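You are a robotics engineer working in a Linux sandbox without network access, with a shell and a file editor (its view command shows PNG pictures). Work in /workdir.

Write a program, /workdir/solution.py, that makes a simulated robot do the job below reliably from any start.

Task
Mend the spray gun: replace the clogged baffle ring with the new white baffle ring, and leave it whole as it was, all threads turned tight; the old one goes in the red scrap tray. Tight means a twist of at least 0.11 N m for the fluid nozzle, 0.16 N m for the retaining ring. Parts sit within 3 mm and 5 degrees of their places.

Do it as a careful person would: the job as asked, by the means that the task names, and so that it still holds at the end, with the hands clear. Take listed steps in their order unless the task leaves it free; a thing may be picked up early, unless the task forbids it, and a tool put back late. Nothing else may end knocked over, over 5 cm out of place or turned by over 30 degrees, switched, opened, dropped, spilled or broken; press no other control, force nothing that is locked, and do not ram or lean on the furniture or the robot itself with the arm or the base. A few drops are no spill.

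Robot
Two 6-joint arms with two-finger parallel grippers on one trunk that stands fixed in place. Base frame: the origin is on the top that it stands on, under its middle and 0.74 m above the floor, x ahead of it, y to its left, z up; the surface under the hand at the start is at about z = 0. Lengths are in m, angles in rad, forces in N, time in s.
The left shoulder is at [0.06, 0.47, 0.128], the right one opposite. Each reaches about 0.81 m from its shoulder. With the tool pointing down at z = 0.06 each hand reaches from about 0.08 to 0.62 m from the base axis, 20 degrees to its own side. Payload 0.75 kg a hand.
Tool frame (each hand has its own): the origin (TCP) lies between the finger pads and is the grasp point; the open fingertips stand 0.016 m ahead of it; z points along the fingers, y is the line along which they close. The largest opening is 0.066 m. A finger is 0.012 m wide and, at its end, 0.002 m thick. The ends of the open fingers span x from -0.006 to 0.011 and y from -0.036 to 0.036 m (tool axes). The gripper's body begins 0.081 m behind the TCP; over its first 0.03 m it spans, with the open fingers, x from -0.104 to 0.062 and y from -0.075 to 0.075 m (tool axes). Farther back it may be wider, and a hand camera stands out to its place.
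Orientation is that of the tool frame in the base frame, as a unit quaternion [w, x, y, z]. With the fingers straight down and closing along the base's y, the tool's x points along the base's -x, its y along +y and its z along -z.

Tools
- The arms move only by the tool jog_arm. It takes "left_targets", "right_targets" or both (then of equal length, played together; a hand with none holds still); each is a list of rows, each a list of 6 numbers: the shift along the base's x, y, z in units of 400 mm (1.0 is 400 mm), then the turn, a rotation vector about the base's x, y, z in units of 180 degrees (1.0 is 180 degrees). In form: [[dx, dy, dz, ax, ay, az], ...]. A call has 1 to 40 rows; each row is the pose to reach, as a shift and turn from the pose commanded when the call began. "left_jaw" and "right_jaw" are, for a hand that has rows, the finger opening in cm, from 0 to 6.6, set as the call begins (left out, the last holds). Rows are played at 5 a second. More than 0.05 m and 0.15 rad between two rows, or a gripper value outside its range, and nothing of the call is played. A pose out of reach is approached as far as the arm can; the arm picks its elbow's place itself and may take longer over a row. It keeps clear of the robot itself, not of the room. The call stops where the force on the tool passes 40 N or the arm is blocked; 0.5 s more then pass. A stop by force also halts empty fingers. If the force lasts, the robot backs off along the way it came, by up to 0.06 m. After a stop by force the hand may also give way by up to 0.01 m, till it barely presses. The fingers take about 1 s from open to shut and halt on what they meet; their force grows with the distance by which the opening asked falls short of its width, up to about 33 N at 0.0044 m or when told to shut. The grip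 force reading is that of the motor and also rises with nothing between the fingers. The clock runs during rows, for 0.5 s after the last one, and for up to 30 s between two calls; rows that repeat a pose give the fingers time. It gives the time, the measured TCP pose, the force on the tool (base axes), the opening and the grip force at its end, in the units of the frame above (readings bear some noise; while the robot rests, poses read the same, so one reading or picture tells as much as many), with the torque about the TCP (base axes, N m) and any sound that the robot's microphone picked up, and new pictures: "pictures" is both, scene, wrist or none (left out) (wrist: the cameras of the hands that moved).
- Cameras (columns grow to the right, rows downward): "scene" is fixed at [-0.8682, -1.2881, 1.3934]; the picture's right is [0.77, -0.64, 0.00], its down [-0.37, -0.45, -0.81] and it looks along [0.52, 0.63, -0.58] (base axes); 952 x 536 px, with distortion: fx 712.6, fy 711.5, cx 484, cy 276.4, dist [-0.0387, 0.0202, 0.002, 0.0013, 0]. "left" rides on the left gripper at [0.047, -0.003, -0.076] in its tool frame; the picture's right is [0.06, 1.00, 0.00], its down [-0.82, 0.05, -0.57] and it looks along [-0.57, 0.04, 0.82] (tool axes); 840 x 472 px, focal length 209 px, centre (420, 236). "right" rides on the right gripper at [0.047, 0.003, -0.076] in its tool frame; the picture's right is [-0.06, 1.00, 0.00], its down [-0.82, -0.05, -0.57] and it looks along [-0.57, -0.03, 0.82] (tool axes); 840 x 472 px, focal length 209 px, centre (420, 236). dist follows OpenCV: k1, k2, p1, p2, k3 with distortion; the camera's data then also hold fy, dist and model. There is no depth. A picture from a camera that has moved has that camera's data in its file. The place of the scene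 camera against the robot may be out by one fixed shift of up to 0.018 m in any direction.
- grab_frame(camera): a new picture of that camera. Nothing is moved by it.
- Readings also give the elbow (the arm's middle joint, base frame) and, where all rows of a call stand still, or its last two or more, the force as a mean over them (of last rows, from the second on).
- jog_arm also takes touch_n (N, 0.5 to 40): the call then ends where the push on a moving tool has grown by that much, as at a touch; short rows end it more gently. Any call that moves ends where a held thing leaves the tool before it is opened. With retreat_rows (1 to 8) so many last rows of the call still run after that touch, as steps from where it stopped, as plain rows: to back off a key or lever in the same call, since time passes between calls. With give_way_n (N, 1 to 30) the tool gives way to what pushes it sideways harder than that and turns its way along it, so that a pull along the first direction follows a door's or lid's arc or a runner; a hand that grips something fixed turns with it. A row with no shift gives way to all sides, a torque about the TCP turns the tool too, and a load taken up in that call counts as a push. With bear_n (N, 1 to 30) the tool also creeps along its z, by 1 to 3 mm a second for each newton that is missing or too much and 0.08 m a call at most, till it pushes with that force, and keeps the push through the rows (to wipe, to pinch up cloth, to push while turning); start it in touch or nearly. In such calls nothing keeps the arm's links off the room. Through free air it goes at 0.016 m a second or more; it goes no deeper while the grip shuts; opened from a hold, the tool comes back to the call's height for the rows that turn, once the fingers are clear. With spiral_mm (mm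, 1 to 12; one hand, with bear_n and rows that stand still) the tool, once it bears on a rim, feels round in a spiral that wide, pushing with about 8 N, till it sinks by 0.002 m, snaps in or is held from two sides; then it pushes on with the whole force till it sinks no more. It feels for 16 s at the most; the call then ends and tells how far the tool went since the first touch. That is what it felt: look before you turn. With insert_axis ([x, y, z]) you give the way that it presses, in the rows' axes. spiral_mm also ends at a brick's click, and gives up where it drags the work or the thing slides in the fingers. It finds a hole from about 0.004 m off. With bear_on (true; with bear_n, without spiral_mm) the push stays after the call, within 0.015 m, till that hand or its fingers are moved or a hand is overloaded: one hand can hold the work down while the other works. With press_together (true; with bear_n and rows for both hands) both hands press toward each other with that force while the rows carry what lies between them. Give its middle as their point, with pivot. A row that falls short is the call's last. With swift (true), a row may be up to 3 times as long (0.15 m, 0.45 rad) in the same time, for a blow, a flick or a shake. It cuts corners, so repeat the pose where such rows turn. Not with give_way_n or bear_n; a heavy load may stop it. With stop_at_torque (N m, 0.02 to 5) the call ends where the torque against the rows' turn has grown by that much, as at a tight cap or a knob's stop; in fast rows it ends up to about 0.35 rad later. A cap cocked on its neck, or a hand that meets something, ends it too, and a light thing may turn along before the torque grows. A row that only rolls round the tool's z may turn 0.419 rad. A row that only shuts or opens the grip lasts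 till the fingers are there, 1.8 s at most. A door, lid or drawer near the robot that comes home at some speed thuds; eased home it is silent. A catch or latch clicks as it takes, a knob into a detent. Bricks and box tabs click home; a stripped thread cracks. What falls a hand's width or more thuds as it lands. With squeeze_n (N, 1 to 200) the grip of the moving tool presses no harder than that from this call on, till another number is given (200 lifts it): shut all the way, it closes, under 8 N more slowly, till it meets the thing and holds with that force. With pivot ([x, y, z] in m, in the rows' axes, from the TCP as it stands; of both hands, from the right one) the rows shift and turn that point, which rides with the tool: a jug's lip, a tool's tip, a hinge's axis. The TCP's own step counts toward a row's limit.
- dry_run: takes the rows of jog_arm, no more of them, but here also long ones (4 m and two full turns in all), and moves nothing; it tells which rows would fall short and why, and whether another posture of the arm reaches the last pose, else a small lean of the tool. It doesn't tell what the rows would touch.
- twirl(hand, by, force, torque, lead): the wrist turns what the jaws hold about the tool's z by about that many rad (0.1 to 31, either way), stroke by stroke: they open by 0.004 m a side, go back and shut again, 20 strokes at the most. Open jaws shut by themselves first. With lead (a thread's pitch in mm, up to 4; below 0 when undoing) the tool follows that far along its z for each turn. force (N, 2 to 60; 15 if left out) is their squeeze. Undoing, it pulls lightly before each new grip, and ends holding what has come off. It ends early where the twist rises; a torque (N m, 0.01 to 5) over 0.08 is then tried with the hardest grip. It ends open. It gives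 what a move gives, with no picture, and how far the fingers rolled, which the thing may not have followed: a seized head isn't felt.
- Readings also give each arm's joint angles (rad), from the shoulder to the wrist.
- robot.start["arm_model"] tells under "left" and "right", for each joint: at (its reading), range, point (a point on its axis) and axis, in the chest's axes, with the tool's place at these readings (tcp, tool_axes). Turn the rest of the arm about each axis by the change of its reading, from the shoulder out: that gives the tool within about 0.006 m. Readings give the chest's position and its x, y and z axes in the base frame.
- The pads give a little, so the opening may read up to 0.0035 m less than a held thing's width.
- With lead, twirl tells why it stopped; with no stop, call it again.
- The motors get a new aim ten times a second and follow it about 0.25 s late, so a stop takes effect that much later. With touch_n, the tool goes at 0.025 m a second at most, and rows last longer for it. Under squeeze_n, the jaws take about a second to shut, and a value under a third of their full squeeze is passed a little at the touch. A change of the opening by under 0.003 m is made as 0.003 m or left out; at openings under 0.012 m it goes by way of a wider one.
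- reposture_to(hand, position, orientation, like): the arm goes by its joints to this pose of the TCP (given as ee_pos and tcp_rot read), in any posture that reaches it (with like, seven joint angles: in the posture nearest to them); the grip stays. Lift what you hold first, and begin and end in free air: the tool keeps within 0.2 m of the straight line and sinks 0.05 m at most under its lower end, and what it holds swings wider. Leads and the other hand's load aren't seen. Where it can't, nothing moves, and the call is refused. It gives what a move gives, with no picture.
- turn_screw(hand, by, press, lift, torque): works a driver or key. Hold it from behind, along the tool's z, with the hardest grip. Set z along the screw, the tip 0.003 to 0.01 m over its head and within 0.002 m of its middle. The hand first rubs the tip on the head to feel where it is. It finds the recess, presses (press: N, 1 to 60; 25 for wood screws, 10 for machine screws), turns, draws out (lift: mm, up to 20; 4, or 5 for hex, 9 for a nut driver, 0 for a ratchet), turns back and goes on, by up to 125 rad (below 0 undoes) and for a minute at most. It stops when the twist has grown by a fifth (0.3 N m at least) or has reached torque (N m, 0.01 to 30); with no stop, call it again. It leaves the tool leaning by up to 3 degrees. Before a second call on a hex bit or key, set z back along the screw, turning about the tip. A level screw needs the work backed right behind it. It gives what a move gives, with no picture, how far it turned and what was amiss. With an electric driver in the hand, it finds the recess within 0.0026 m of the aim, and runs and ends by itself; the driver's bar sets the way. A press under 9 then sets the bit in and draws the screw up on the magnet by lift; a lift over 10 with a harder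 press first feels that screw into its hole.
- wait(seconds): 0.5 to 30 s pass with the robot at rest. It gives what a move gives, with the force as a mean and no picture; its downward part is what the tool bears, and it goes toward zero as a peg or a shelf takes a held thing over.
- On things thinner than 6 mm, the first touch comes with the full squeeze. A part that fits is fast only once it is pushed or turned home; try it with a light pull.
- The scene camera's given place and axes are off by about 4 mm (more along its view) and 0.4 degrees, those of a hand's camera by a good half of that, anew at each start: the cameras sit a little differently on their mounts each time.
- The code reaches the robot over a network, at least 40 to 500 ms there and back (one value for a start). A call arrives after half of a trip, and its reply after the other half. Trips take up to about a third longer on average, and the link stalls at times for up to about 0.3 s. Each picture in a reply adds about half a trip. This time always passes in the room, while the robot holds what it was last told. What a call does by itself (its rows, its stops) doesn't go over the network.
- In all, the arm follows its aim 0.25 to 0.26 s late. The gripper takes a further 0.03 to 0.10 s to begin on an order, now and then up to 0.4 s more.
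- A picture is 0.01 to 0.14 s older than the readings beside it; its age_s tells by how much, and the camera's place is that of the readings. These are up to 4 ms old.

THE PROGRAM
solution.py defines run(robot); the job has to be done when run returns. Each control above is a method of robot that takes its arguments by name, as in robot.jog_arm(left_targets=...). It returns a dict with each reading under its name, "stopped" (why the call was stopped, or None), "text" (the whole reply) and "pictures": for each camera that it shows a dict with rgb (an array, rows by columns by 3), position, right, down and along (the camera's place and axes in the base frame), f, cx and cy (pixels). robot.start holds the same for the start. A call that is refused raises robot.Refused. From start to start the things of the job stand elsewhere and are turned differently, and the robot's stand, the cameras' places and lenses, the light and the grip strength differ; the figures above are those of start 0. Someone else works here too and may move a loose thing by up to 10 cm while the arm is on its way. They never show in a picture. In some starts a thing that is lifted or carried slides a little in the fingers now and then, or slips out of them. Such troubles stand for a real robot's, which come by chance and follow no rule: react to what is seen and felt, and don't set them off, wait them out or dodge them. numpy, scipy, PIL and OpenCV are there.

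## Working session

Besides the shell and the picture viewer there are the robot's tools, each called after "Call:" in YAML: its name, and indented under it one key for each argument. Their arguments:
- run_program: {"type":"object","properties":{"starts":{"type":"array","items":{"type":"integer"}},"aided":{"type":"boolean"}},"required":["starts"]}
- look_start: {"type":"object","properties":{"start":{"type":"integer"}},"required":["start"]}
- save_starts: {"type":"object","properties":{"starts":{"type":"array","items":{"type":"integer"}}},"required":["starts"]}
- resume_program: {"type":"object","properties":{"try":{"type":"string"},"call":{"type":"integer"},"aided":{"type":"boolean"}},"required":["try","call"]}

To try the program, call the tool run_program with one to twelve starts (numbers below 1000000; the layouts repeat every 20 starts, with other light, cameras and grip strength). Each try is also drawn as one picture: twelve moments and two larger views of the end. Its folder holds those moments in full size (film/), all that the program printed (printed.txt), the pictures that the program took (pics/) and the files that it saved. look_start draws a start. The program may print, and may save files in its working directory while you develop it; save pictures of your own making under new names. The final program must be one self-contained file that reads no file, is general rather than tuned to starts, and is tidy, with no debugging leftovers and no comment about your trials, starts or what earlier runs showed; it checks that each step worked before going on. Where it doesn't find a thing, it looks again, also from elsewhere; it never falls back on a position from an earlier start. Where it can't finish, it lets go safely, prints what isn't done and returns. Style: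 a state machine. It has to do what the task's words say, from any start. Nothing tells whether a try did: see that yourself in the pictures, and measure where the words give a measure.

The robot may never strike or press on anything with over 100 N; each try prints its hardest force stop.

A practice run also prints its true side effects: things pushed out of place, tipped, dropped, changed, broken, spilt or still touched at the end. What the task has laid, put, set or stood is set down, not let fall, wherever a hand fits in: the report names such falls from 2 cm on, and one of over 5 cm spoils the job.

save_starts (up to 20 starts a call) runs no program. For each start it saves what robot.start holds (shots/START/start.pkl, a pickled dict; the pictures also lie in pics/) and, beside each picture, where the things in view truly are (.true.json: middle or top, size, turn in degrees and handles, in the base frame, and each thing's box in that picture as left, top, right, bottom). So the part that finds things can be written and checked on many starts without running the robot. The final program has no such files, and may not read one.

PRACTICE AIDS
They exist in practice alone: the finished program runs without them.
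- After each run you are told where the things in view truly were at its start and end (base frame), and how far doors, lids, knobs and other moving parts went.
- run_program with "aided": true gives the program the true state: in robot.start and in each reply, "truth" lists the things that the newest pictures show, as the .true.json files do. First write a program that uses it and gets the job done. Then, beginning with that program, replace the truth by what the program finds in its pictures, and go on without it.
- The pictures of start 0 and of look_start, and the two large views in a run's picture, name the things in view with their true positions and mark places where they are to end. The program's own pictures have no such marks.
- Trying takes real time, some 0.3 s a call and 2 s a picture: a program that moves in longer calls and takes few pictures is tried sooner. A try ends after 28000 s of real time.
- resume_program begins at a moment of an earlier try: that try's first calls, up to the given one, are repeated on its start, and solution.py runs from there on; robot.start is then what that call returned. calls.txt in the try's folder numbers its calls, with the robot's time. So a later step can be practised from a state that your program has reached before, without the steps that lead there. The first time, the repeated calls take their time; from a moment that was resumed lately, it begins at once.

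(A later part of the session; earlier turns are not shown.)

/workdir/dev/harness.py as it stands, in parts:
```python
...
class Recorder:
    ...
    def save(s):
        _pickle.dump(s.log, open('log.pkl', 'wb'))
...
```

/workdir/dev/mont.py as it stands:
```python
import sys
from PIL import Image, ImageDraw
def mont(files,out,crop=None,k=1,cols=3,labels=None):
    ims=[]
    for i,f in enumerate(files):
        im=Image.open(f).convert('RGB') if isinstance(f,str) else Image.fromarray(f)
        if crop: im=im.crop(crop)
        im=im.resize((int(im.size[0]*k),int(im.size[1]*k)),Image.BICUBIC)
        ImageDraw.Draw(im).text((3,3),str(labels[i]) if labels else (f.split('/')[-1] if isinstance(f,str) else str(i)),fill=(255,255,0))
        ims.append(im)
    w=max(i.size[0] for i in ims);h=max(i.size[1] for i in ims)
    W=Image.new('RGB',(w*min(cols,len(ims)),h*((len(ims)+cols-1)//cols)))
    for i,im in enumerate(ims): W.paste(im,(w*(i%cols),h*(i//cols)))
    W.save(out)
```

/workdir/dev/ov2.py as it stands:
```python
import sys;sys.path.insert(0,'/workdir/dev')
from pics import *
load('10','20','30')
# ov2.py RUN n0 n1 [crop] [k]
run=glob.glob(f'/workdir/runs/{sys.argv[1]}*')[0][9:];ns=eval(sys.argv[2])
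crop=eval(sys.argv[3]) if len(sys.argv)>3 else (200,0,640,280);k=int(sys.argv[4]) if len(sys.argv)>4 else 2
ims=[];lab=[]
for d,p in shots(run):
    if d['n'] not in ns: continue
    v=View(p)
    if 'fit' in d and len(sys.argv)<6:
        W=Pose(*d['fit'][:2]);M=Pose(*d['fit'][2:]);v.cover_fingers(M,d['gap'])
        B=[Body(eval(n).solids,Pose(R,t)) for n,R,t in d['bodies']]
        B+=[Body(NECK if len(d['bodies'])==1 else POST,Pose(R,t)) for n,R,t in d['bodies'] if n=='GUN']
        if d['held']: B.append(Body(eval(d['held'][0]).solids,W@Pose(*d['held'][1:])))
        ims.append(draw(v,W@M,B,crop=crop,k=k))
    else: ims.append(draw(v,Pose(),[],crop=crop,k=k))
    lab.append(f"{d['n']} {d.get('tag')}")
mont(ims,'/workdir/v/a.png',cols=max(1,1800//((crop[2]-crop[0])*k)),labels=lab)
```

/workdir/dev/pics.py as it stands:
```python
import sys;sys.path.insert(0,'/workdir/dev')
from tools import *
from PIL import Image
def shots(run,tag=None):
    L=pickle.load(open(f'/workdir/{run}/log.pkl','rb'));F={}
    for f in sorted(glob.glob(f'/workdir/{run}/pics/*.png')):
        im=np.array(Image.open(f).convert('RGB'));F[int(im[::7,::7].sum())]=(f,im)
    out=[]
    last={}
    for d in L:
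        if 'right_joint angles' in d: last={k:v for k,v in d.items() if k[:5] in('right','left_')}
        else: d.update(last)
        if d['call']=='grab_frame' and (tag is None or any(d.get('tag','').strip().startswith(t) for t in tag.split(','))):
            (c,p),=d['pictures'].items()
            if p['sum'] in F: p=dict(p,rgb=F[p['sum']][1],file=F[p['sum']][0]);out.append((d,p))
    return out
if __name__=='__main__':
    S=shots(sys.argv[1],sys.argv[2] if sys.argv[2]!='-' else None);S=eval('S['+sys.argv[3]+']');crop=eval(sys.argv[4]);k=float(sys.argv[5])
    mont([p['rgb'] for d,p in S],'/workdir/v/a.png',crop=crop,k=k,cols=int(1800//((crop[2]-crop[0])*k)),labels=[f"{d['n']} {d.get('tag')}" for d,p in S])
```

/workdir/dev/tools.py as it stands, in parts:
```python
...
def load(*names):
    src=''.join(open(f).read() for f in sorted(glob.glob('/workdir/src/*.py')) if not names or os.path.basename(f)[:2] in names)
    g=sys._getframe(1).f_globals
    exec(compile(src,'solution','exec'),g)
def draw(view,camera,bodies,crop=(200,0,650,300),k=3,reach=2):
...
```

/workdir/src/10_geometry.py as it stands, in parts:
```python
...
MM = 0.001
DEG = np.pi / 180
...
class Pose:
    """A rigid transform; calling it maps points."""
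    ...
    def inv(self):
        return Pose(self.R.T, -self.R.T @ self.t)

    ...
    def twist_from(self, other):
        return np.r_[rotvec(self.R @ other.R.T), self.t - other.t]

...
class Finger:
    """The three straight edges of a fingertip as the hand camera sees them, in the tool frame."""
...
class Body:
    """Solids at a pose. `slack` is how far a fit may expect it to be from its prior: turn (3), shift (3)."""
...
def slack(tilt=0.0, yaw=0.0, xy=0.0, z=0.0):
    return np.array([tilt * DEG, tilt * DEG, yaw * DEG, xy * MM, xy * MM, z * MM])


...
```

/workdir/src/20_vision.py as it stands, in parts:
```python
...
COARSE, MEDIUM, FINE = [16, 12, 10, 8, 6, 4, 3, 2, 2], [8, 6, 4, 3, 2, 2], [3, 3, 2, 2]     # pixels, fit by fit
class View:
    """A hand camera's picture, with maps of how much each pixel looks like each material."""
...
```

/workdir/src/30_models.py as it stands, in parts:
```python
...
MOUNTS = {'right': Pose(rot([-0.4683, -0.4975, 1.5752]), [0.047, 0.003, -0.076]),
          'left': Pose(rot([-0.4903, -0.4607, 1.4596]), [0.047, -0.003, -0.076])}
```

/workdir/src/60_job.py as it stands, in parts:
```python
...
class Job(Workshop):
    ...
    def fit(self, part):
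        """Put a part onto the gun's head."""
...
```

```bash
cd /workdir && cat > dev/jl.py <<'EOF'
# jl.py RUN n0 n1 : the moving calls
import pickle,numpy as np,sys,glob
np.set_printoptions(precision=3,suppress=True,linewidth=220)
L=pickle.load(open(glob.glob(f'/workdir/runs/{sys.argv[1]}*/log.pkl')[0],'rb'))
for d in L:
    if int(sys.argv[2])<=d['n']<=int(sys.argv[3]) and d['call']!='grab_frame' and d['call']!='start':
        s='left' if 'left_targets' in d['args'] or d['args'].get('hand')=='left' else 'right'
        r=np.array(d['args'].get(s+'_targets',[[0]*6]))
        print(d['n'],s[0],d['call'][:3],len(r),(r[-1]*[400,400,400,180,180,180]).round(0),(np.array(d[s+'_ee_pos'])*1000).round(0),'F',np.round(d[s+'_wrist_force']),'q',np.delete(d[s+'_joint angles'],2),'g%.1f'%(d[s+'_finger_gap']*1000),(d['stopped'] or '')[:16])
EOF
sed -n 1,22p runs/031_start6/trace.txt | cut -c1-190; python3 dev/jl.py 031_start6 17 32
```

```text
   0 == find the things
   7 r sight spray gun True [266.2   8.2] -105 err[0.5 0.9 0.  0.  0.  2.3]
   8 r sight parts board True [ 291.2 -179.8] 75 err[ 1.9 -0.5  0.   0.   0.   0.5]
  10 l sight scrap tray True [273.7 332.8] 110 err[-1.1 -2.5 -0.   0.   0.   6.5]
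  12 r sight parts board True [ 289.6 -182.6] 76 err[ 1.7 -0.2 -0.   0.   0.   0.4] rel[  3.3  -0.7 201.2] h-0 
  14 r look16  rel[ -0.9  -0.8 120.5] h-1 BOA72/72
  16 r look16 True rel[  0.8   0.8 120.7] h-1 BOA72/72 NEW15/15 | ring[-75.3  20.1  14.5] y0.4 true [ 322. -110.] z14 y-104 t0
  16 == unscrew the ring
  20 l sight spray gun True [263.2  16.2] -101 err[-2.5 -1.9  0.   0.   0.  14.1] rel[  7.5   3.3 239.5] h165 
  22 l look16 True rel[ 12.2   6.  239.2] h165 GUN43/76 NOZ16/16 CAP65/96 RIN42/66 | ring[  0.1   0.1 137.5] true [264.  16.] z137 y-104 t0
  24 l look8 True rel[  4.    1.8 187.3] h164 GUN49/83 NOZ16/16 CAP76/86 RIN29/52 | ring[  0.1  -0.  136.2] true [264.  16.] z137 y-104 t0
  26 l look8 True rel[  5.3  -4.2 187.1] h147 GUN39/70 NOZ16/16 CAP80/97 RIN30/52 | ring[  0.1  -0.  136.6] true [264.  16.] z137 y-104 t0
  27 TROUBLE unscrew the ring : the left arm was stopped: stopped in row 4 (left hand): the force on the tool passed its limit at 40 N (the readings are from after the stop); the commanded p
  33 == unscrew the ring
  35 l sight spray gun True [262.3  17.6] -101 err[-2.4 -1.8  0.   0.   0.  11.7] rel[ -6.5  -1.3 230.4] h165 
  37 l look16 True rel[ -2.2  -0.  229. ] h165 GUN58/86 NOZ16/16 CAP75/86 RIN38/55 | ring[  0.1   0.  136.5] true [264.  16.] z137 y-104 t0
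  39 l look8 True rel[  1.5   0.2 162.6] h165 GUN49/81 NOZ16/16 CAP68/85 RIN32/52 | ring[  0.1  -0.1 136.2] true [264.  16.] z137 y-104 t0
  41 l look8 True rel[  2.7   0.5 162.9] h146 GUN53/81 NOZ16/16 CAP72/94 RIN30/53 | ring[  0.1  -0.1 136.3] true [264.  16.] z137 y-104 t0
  48 l look3 True rel[  0.1  -1.1 155.6] h146 GUN46/79 NOZ16/16 CAP72/94 RIN26/51 | ring[  0.1  -0.1 136.4] true [264.  16.] z137 y-104 t0
  52 l look3 True rel[ -0.1  -0.5 154.9] h146 GUN51/79 NOZ16/16 CAP73/94 RIN30/52 | ring[  0.1   0.  136.5] true [264.  16.] z137 y-104 t0
  56 l look3 True rel[ -0.   -0.3 155.9] h146 GUN48/79 NOZ16/16 CAP73/95 RIN30/53 | ring[  0.1  -0.  136.5] true [264.  16.] z137 y-104 t0
  57 grip retaining ring 45.5
17 r jog 8 [ -3.  -3. 115.   0.  -0.  -0.] [ 289. -185.  234.] F [-1. -2. -1.] q [ 0.902  0.037  1.506 -0.014  1.621  0.904] g66.0 
18 r jog 13 [ -40. -240.   53.   -1.   -0.    0.] [ 248. -424.  292.] F [-3. -2. -4.] q [ 0.274 -0.517  1.841 -0.033  1.822  0.267] g66.0 
19 l jog 31 [  17. -415.  -59.  -11.    3.  165.] [265.   8. 226.] F [-2.  7. -4.] q [ 1.185  0.536  0.803 -0.084  1.758 -2.241] g66.0 
21 l jog 6 [0. 0. 0. 0. 0. 0.] [265.   8. 226.] F [-3.  8. -5.] q [ 1.185  0.536  0.801 -0.084  1.758 -2.241] g59.0 
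23 l jog 7 [ -4.  11. -70.   2.   7.  -0.] [263.  17. 177.] F [-3.  6. 13.] q [ 1.147  0.482  1.052  0.009  1.585 -2.271] g58.5 
25 l jog 3 [  0.   0.  -0.  -0.  -0. -19.] [256.  19. 177.] F [-2. -1. 22.] q [ 1.154  0.48   1.058  0.017  1.6   -2.559] g59.2 
27 l jog 5 [ -1.   3. -12.   1.   0.   1.] [256.  20. 178.] F [-5. 11. -6.] q [ 1.154  0.456  1.096  0.019  1.566 -2.562] g59.0 stopped in row 4
28 r jog 1 [0. 0. 0. 0. 0. 0.] [ 249. -423.  293.] F [-2. -1. -1.] q [ 0.276 -0.515  1.836 -0.033  1.822  0.269] g66.0 
29 r jog 6 [0. 0. 0. 0. 0. 0.] [ 249. -423.  293.] F [-0. -2.  0.] q [ 0.276 -0.515  1.836 -0.033  1.822  0.269] g66.0 
30 l jog 1 [0. 0. 0. 0. 0. 0.] [256.  20. 178.] F [-5.  8. -4.] q [ 1.154  0.456  1.093  0.019  1.567 -2.562] g59.0 
31 l jog 6 [0. 0. 0. 0. 0. 0.] [256.  20. 178.] F [-1.  2. -0.] q [ 1.154  0.456  1.093  0.019  1.567 -2.562] g66.0 
32 l jog 6 [ 0. -0. 54. -1. -0.  0.] [256.  18. 229.] F [ 1. -2.  1.] q [ 1.154  0.48   0.881  0.021  1.738 -2.55 ] g66.0 
```

```bash
cd /workdir && python3 dev/jl.py 031_start6 33 60; python3 dev/ov2.py 031_start6 '[24,26,39,56]' '(0,0,840,472)' 1; ls runs/031_start6 runs/031_start6/film
```

```text
33 l rep 1 [0 0 0 0 0 0] [256.  17. 225.] F [-2.  3.  1.] q [ 1.154  0.487  0.881  0.021  1.74  -2.55 ] g66.0 
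34 l jog 7 [ 5.  7. -1.  4.  2. 17.] [262.  24. 219.] F [-6. 13. -8.] q [ 1.138  0.543  0.812  0.016  1.834 -2.258] g66.0 
36 l jog 6 [0. 0. 0. 0. 0. 0.] [262.  24. 219.] F [-4.  8. -5.] q [ 1.138  0.543  0.81   0.019  1.833 -2.258] g59.0 
38 l jog 6 [  1.  -3. -62.  -0.  -0.   0.] [261.  20. 153.] F [ 1. -5. -0.] q [ 1.143  0.525  1.061  0.016  1.6   -2.258] g59.0 
40 l jog 3 [  0.   0.   0.  -0.   0. -20.] [261.  21. 154.] F [ 2. -5.  0.] q [ 1.143  0.525  1.061  0.016  1.602 -2.594] g59.0 
42 l jog 7 [ -0.   2. -10.  -0.  -0.   0.] [261.  23. 142.] F [ 2. -6. -1.] q [ 1.143  0.513  1.117  0.012  1.557 -2.597] g59.0 
43 l jog 6 [-0. -0.  1. -0. -0. -0.] [261.  23. 145.] F [ 1. -1. -1.] q [ 1.143  0.508  1.117  0.012  1.553 -2.597] g59.0 
44 l jog 6 [ 0. -0.  1. -0. -0.  0.] [261.  23. 147.] F [ 0. -1. -2.] q [ 1.143  0.504  1.121  0.012  1.552 -2.597] g59.0 
45 l jog 5 [ 0. -0.  0. -0. -0.  0.] [261.  23. 146.] F [  5. -13.   4.] q [ 1.143  0.503  1.122  0.012  1.545 -2.597] g59.0 
46 l jog 5 [-0.  0. -1.  0.  0. -0.] [261.  24. 146.] F [-0. -1. -1.] q [ 1.143  0.503  1.124  0.012  1.548 -2.597] g59.0 
47 l jog 5 [-0.  0.  2. -0. -0.  0.] [261.  24. 146.] F [ 1. -1. -2.] q [ 1.143  0.501  1.127  0.012  1.546 -2.597] g59.0 
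49 l jog 5 [ 1. -0. -2.  0. -0. -0.] [261.  23. 145.] F [ 2. -6. -0.] q [ 1.143  0.499  1.131  0.01   1.536 -2.599] g59.0 
50 l jog 5 [ 0.  0. -0. -0. -0. -0.] [261.  25. 146.] F [ 4. -8.  2.] q [ 1.143  0.499  1.131  0.007  1.543 -2.599] g59.0 
51 l jog 5 [ 0. -0. -0. -0. -0. -0.] [261.  24. 145.] F [-0. -1. -2.] q [ 1.145  0.499  1.131  0.005  1.539 -2.597] g59.0 
53 l jog 5 [-0. -0.  2. -0. -0. -0.] [261.  24. 146.] F [ 3. -6.  0.] q [ 1.145  0.497  1.131  0.003  1.541 -2.597] g59.0 
54 l jog 5 [ 0. -0. -1.  0. -0. -0.] [262.  24. 146.] F [ 2. -4.  0.] q [ 1.145  0.497  1.131  0.003  1.541 -2.597] g59.0 
55 l jog 5 [ 0. -0.  0. -0. -0.  0.] [262.  24. 146.] F [ 1. -3.  0.] q [ 1.145  0.497  1.131  0.003  1.539 -2.597] g59.0 
57 l jog 6 [0. 0. 0. 0. 0. 0.] [264.  25. 147.] F [ 3. -4.  1.] q [ 1.14   0.497  1.131  0.002  1.541 -2.592] g45.5 
58 l jog 38 [  0.   0.  -0.  -0.  -0. -62.] [261.  25. 147.] F [ 2. -6.  5.] q [1.145 0.494 1.134 0.005 1.543 2.594] g44.4 
59 l jog 6 [0. 0. 0. 0. 0. 0.] [262.  24. 147.] F [ 3. -6.  2.] q [1.145 0.494 1.134 0.003 1.534 2.604] g59.4 
runs/031_start6:
calls.txt
film
film.png
log.pkl
marks.pkl
pics
printed.txt
solution.py
trace.txt

runs/031_start6/film:
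00_0s.png
01_29s.png
02_56s.png
03_80s.png
04_109s.png
05_153s.png
06_185s.png
07_232s.png
08_297s.png
09_372s.png
10_461s.png
11_556s.png
```

View /workdir/v/a.png

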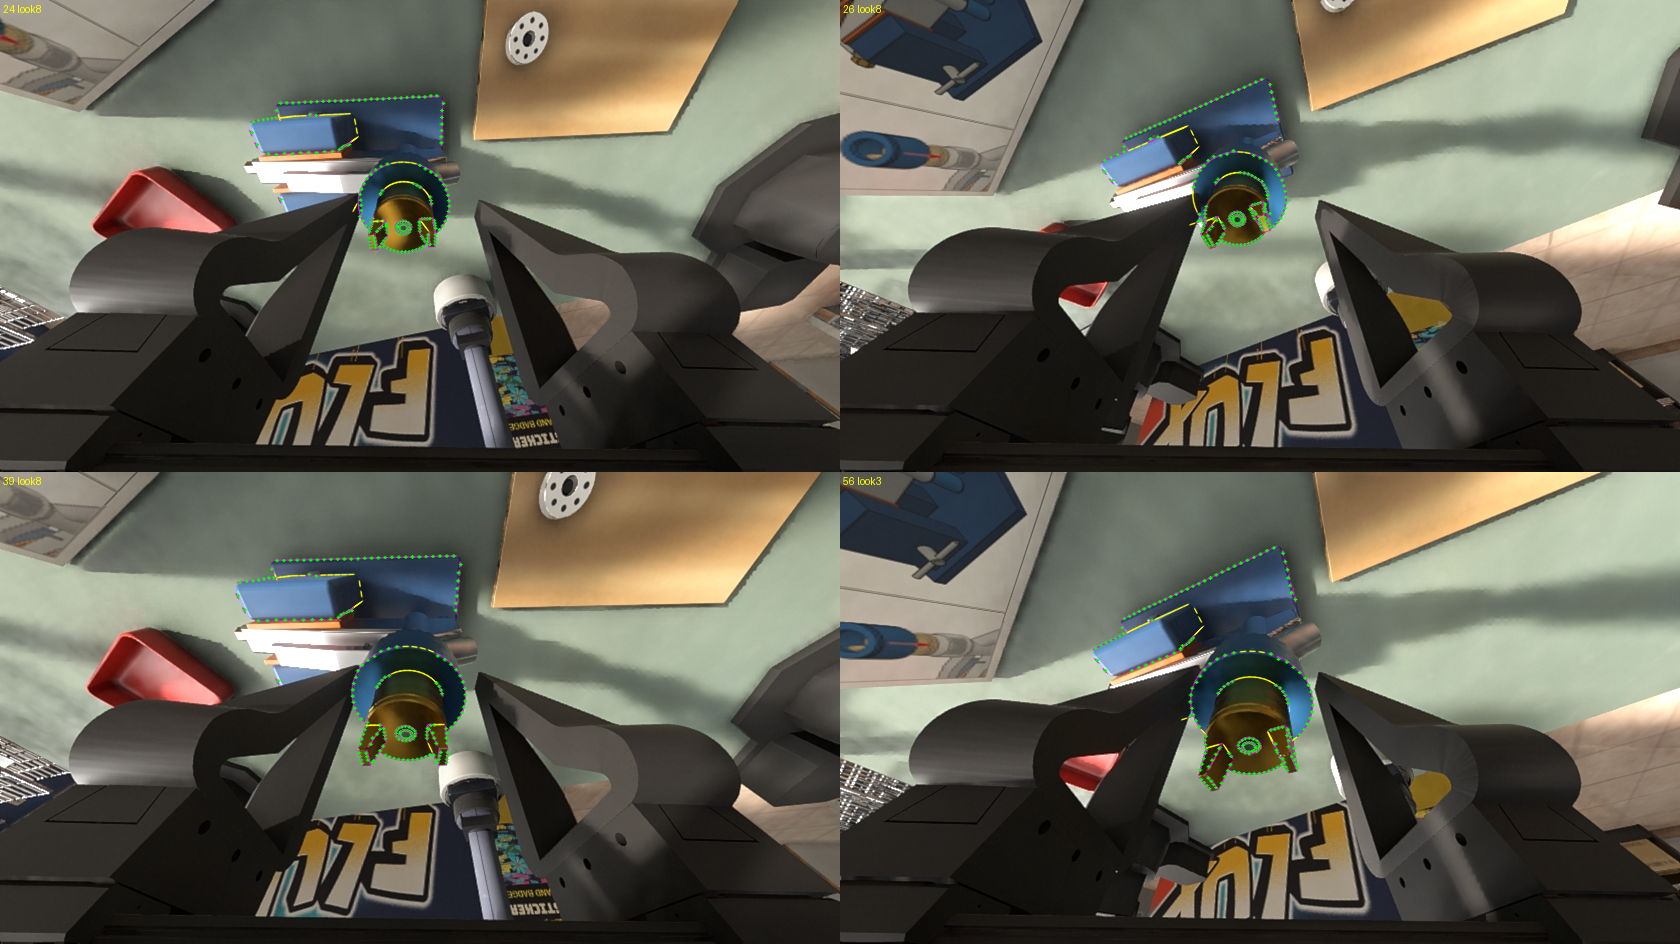

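```bash
cd /workdir && sed -n 22,29p runs/031_start6/calls.txt | cut -c1-120; python3 -c "
from PIL import Image
a=[Image.open('runs/031_start6/film/'+f) for f in ('02_56s.png','11_556s.png')];print(a[0].size)
W,H=a[0].size
o=Image.new('RGB',(1600,700))
for i,im in enumerate(a): o.paste(im.crop((int(W*.3),int(H*.1),int(W*.75),int(H*.8))).resize((800,700),Image.LANCZOS),(i*800,0))
o.save('v/a.png')"; python3 dev/jl.py 031_start6 219 228;  python3 dev/jl.py 031_start6 238 245; sed -n '/^ 21[0-9]/,$p' runs/031_start6/trace.txt | cut -c1-190
```

```text
22 40.8 s grab_frame
23 43.9 s jog_arm
24 44.3 s grab_frame
25 46.3 s jog_arm
26 46.7 s grab_frame
27 48.8 s jog_arm
28 50.0 s jog_arm
29 52.1 s jog_arm
(640, 400)
219 l jog 7 [ 0.  0. -2.  0.  0. -0.] [250.  24. 170.] F [ 3. -7. 23.] q [ 1.154  0.471  1.094  0.035  1.595 -2.606] g31.9 
220 l jog 7 [-0.  0. -2.  1.  0. -0.] [250.  24. 170.] F [ 2. -5. 24.] q [ 1.154  0.476  1.087  0.033  1.606 -2.606] g31.9 
221 l jog 7 [-1.  0. -3. -0. -0.  0.] [250.  24. 170.] F [ 5. -9. 28.] q [ 1.154  0.468  1.103  0.035  1.588 -2.606] g32.1 
222 l jog 7 [ 0.  0. -1.  1.  0. -0.] [250.  24. 170.] F [-2.  7. 20.] q [ 1.154  0.473  1.094  0.035  1.599 -2.606] g32.0 
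224 l jog 6 [0. 0. 0. 0. 0. 0.] [252.  26. 170.] F [ 4. -6. 31.] q [ 1.148  0.473  1.094  0.035  1.606 -2.595] g18.2 
225 l jog 38 [  0.   0.  -0.  -5.   4. -62.] [252.  24. 170.] F [-3.  5. -4.] q [ 1.15   0.473  1.093  0.035  1.595 -1.716] g18.1 stopped in row 8
226 r jog 1 [0. 0. 0. 0. 0. 0.] [ 250. -423.  292.] F [-1.  1. -0.] q [ 0.274 -0.508  1.834 -0.031  1.822  0.269] g41.2 
227 r jog 6 [0. 0. 0. 0. 0. 0.] [ 250. -423.  292.] F [ 2. -1.  1.] q [ 0.274 -0.508  1.834 -0.033  1.822  0.269] g55.2 
228 l jog 1 [0. 0. 0. 0. 0. 0.] [252.  24. 170.] F [-2.  5. -2.] q [ 1.15   0.473  1.093  0.035  1.597 -1.716] g18.1 
239 l jog 8 [  0.   2. -31.  -1.  -1.   1.] [245.  28. 169.] F [ 1. -2. 31.] q [ 1.173  0.454  1.126  0.002  1.593 -2.592] g32.4 
240 l jog 7 [ 1. -1. -2.  0. -1. -0.] [245.  28. 169.] F [-4.  6. 29.] q [ 1.18   0.456  1.126 -0.012  1.592 -2.581] g32.6 
241 l jog 7 [ 1. -0. -1. -0.  1.  0.] [246.  28. 169.] F [-1.  1. 34.] q [ 1.169  0.456  1.124  0.01   1.59  -2.585] g32.7 
242 l jog 7 [ 1. -0. -2.  0. -0. -0.] [246.  27. 169.] F [-9. 16. 27.] q [ 1.173  0.456  1.122  0.     1.59  -2.585] g32.6 
243 l jog 7 [ 1. -0. -2.  0. -0. -0.] [246.  27. 168.] F [-7. 13. 30.] q [ 1.178  0.457  1.122 -0.01   1.59  -2.587] g32.8 
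244 l jog 7 [ 1. -0. -1. -0.  1.  0.] [246.  27. 169.] F [-1.  2.  0.] q [ 1.175  0.457  1.122 -0.002  1.59  -2.59 ] g32.1 stopped in row 4
245 r jog 1 [0. 0. 0. 0. 0. 0.] [ 250. -423.  292.] F [ 0. -0. -0.] q [ 0.276 -0.51   1.834 -0.033  1.824  0.269] g55.2 
 216 l look3 True rel[  0.5   1.8 180.4] h144 GUN48/80 OLD28/53 NOZ44/57 | nozzle[ -0.1   0.1 153.4] true [252.  17.] z154 y-109 t0
 223 l look3 True rel[  0.3   1.7 180.4] h144 GUN53/80 OLD28/52 NOZ44/57 | nozzle[ -0.1   0.1 153.3] true [252.  17.] z154 y-109 t0
 224 grip fluid nozzle 18.2
 225 TROUBLE unscrew the nozzle : the left arm was stopped: stopped in row 8 (left hand): the force on the tool passed its limit at 40 N (the readings are from after the stop); the commanded
 231 == unscrew the nozzle
 234 l sight spray gun True [250.   21.3] -106 err[-2.3 -1.5  0.   0.   0.  10.3] rel[ -4.2  -5.4 181.6] h166 
 236 l look16 True rel[ -2.2  -3.6 181.3] h166 GUN63/97 OLD34/46 NOZ39/57 | nozzle[ -0.    0.1 153. ] true [251.  17.] z154 y-62 t0
 238 l look8 True rel[ -0.3  -2.8 180.6] h145 GUN52/82 OLD38/51 NOZ42/57 | nozzle[ -0.    0.2 152.5] true [251.  17.] z154 y-62 t0
 244 TROUBLE unscrew the nozzle : the left arm was stopped: stopped in row 4 (left hand): the force on the tool passed its limit at 42 N (the readings are from after the stop); the commanded
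 250 == unscrew the nozzle
 253 l sight spray gun True [250.3  21.8] -106 err[-2.2 -1.6  0.   0.   0.   9.9] rel[ -4.8  -1.4 176.8] h165 
 255 l look16 True rel[ -1.9  -0.9 176.6] h165 GUN65/96 OLD26/42 NOZ35/56 | nozzle[ -0.    0.1 152.4] true [252.  17.] z154 y-62 t0
 257 l look8 True rel[ -1.1   1.1 177.6] h145 GUN47/84 OLD16/47 NOZ47/55 | nozzle[ -0.    0.1 152.8] true [252.  17.] z154 y-62 t0
 262 TROUBLE unscrew the nozzle : the left arm was stopped: stopped in row 4 (left hand): the held thing left the tool; the commanded pose is now the measured one
```

View /workdir/v/a.png

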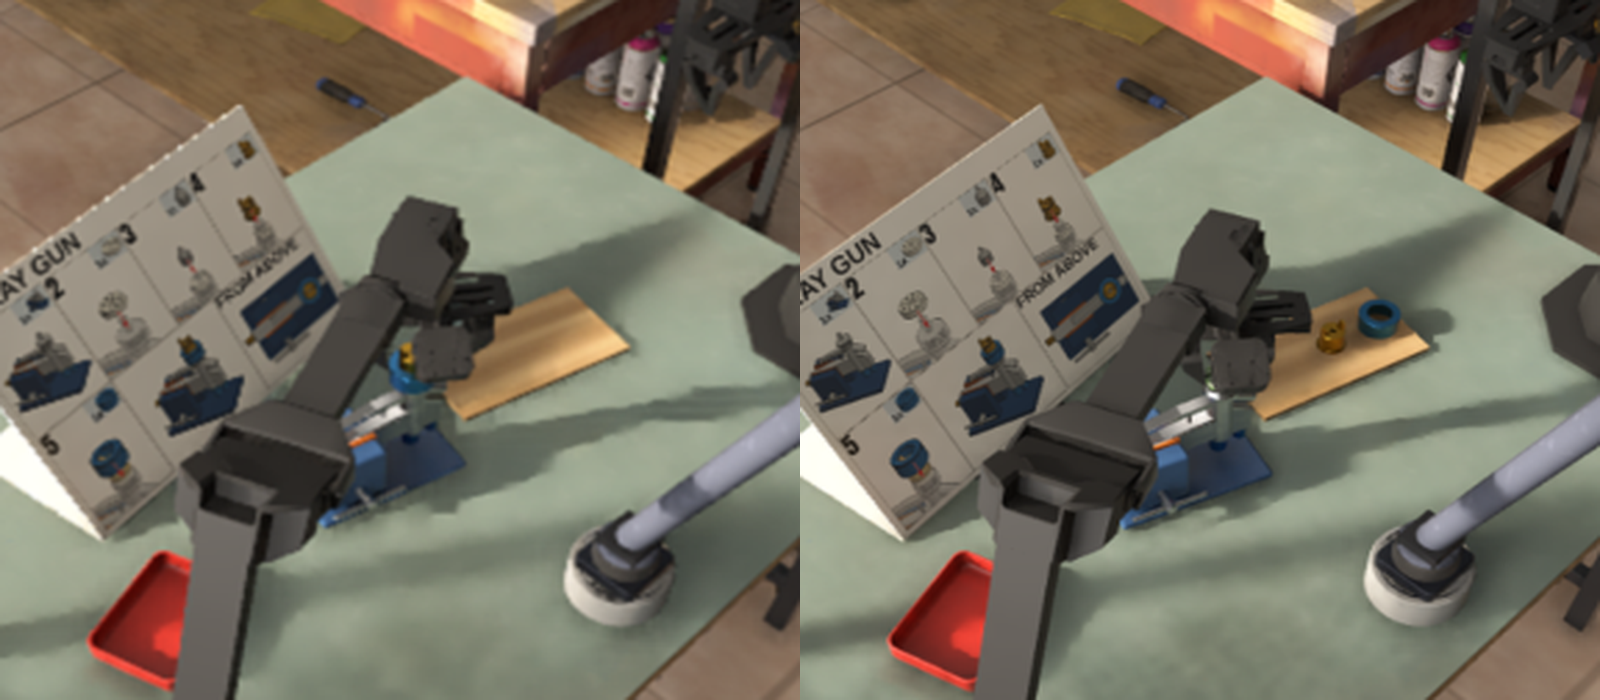

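```bash
cd /workdir && cat > dev/mt.py <<'EOF'
import sys;sys.path.insert(0,'/workdir/dev')
from pics import *
load('10','20','30')
U=np.r_[[DEG]*3,[MM]*3];np.set_printoptions(precision=1,suppress=True,linewidth=200)
for r in sorted(glob.glob('/workdir/runs/03[01]*')):
    L=pickle.load(open(r+'/log.pkl','rb'));s=r[14:]
    for side in ('right','left'):
        d=next((d for d in L if 'fit' in d and side in d['pictures']),None)
        p=L[0]['pictures'][side];q=L[0][side+'_tcp_rot'];T=Pose(Rotation.from_quat(q[1:]+q[:1]).as_matrix(),L[0][side+'_ee_pos'])
        C=T.inv()@Pose(np.array([p['right'],p['down'],p['along']]).T,p['position'])
        s+=f" | {side[0]} {Pose(*d['fit'][2:]).twist_from(MOUNTS[side])/U} given{C.twist_from(MOUNTS[side])[3:]/MM} f{p['f']:.0f}"
    print(s)
EOF
python3 dev/mt.py; cat dev/tools.py | head -40
```

```text
030_start0 | r [-0.1  0.   0.1  1.2  1.3 -2.4] given[ 0.5  0.9 -0.6] f209 | l [-0.   0.  -0.1 -3.5  0.5 -0.6] given[-0.1 -0.1  0.9] f209
030_start1 | r [-0.1 -0.   0.2 -1.4 -2.2  1.6] given[-1.3  0.3 -1.1] f209 | l [ 0.   0.  -0.1  2.4  1.7 -4.2] given[0.2 0.3 1.1] f209
030_start15 | r [ 0.1 -0.  -0.2 -2.5  1.5  2. ] given[ 0.3  1.2 -0.9] f209 | l [ 0.1  0.1 -0.1 -2.7  0.5  1.5] given[0.1 0.2 1.1] f209
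030_start2 | r [ 0.   0.  -0.   2.6  0.  -3.7] given[ 0.1 -1.7 -0.8] f209 | l [ 0.1  0.1 -0.3 -1.1  1.   1.7] given[0.  0.5 1.3] f209
030_start3 | r [-0.   0.   0.  -1.6 -1.7  2.5] given[-0.2  0.5 -0.5] f209 | l [-0.1  0.1  0.1  1.9 -0.3 -5.2] given[0.1 0.1 0.6] f209
030_start4 | r [-0.   0.1  0.  -2.3 -0.3  3.9] given[ 0.7  0.  -1. ] f209 | l [ 0.   0.  -0.2 -0.1 -0.8 -1.5] given[-0.3 -0.1  1.4] f209
030_start6 | r [ 0.1  0.1 -0.2 -0.9  0.   1.8] given[-0.5  1.  -0.9] f209 | l [-0.2  0.   0.4  0.8  3.3  5.3] given[-0.2  0.1  1.3] f209
030_start7 | r [-0.1  0.1  0.1  0.5 -0.6 -0.1] given[-0.2  0.9 -1. ] f209 | l [ 0.1  0.1 -0.1  0.9  1.1 -3.3] given[ 0. -0.  1.] f209
031_start1 | r [-0.1 -0.   0.2 -1.3 -2.2  1.6] given[-1.3  0.3 -1.1] f209 | l [ 0.   0.  -0.1  2.4  1.7 -4.2] given[0.2 0.3 1.1] f209
031_start10 | r [ 0.   0.  -0.  -1.9  1.6  5.4] given[-0.6 -0.7 -0.7] f209 | l [-0.   0.   0.  -1.4  0.5  2.3] given[-0.3  0.5  0.9] f209
031_start11 | r [ 0.   0.   0.  -3.3 -0.6  4.9] given[-0.9 -0.4 -0.6] f209 | l [-0.   0.  -0.  -0.9  0.8 -2.4] given[-0.   0.5  0.8] f209
031_start15 | r [ 0.1 -0.  -0.2 -2.5  1.5  2. ] given[ 0.3  1.2 -0.9] f209 | l [ 0.1  0.1 -0.1 -2.7  0.5  1.5] given[0.1 0.2 1.1] f209
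031_start3 | r [-0.   0.1  0.1 -1.6 -1.7  2.5] given[-0.2  0.5 -0.5] f209 | l [-0.1  0.1  0.1  1.9 -0.3 -5.2] given[0.1 0.1 0.6] f209
031_start5 | r [ 0.   0.   0.1  1.1 -0.9 -0.3] given[ 0.6  1.2 -0.7] f209 | l [ 0.1  0.  -0.1  0.1 -1.4 -0.3] given[-0.3  0.2  1.1] f209
031_start6 | r [ 0.1  0.1 -0.2 -0.9  0.   1.8] given[-0.5  1.  -0.9] f209 | l [-0.2  0.   0.4  0.8  3.3  5.4] given[-0.2  0.1  1.3] f209
031_start8 | r [ 0.1  0.  -0.1 -0.8  0.9  2.4] given[-0.1  1.  -1. ] f209 | l [-0.   0.1  0.  -1.8 -0.8 -0.4] given[-0.1  0.1  0.9] f209
import sys,pickle,json,glob,os
sys.path.insert(0,'/workdir/dev')
from mont import mont
import numpy as np
np.set_printoptions(precision=1,suppress=True,linewidth=200)
def load(*names):
    src=''.join(open(f).read() for f in sorted(glob.glob('/workdir/src/*.py')) if not names or os.path.basename(f)[:2] in names)
    g=sys._getframe(1).f_globals
    exec(compile(src,'solution','exec'),g)
def draw(view,camera,bodies,crop=(200,0,650,300),k=3,reach=2):
    import cv2
    im=cv2.resize(view.rgb,None,fx=k,fy=k,interpolation=cv2.INTER_CUBIC)
    for body,colour,points,uv,n in view.outlines(camera,bodies):
        off,w=view.find_edges(uv,n,colour,reach)
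        for i in range(len(uv)):
            a=(uv[i]+.5)*k-.5;t=np.array([-n[i,1],n[i,0]])*3
            cv2.line(im,tuple(((a-t)*16).astype(int)),tuple(((a+t)*16).astype(int)),(255,0,255) if w[i]>.2 else (255,255,0),1,cv2.LINE_AA,4)
            if w[i]>.2: cv2.circle(im,tuple(((a+off[i]*n[i]*k)*16).astype(int)),18,(0,255,0),-1,cv2.LINE_AA,4)
    return im[crop[1]*k:crop[3]*k,crop[0]*k:crop[2]*k]
def truth(s):
    things={}
    for c in ['scene','left','right']:
        for x in json.load(open(f'/workdir/shots/{s}/pics/000_{c}.true.json'))['things']:
            if 'size' in x: things[x['name']]=x
    return things
```

```bash
cd /workdir && cat > dev/cal.py <<'EOF'
import sys;sys.path.insert(0,'/workdir/dev')
from pics import *
load('10','20','30')
U=np.r_[[DEG]*3,[MM]*3];ims=[]
S=shots('runs/031_start6');M=Pose(*next(d for d,p in S if 'fit' in d and 'left' in d['pictures'])['fit'][2:])
for d,p in S:
    if 'left' in d['pictures'] and d['n']<25:
        v=View(p);g=d['left_finger_gap'];F=Body([Finger(1,g),Finger(-1,g)],Pose())
        m=v.fit(MOUNTS['left'],Pose(),slack(.15,.15,2,3),[F],COARSE);print(d['n'],m.twist_from(MOUNTS['left'])/U,F.support,F.edges)
        if len(ims)<2: ims.append(draw(v,M,[F],crop=(270,170,570,400),k=3))
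mont(ims,'/workdir/v/a.png',cols=2)
EOF
python3 dev/cal.py
```

```text
6 [-0.2  0.   0.4  0.8  3.3  5.4] 34.781586 64.0
10 [ 0.   0.  -0.1  4.3  0.3 -4.8] 63.17872 64.0
20 [ 0.   0.  -0.1  4.3  0.5 -4.7] 56.80857 64.0
22 [ 0.   0.  -0.1  4.3  0.5 -4.7] 52.84733 64.0
24 [ 0.  -0.  -0.1  4.1  0.5 -4.1] 61.218887 64.0
```

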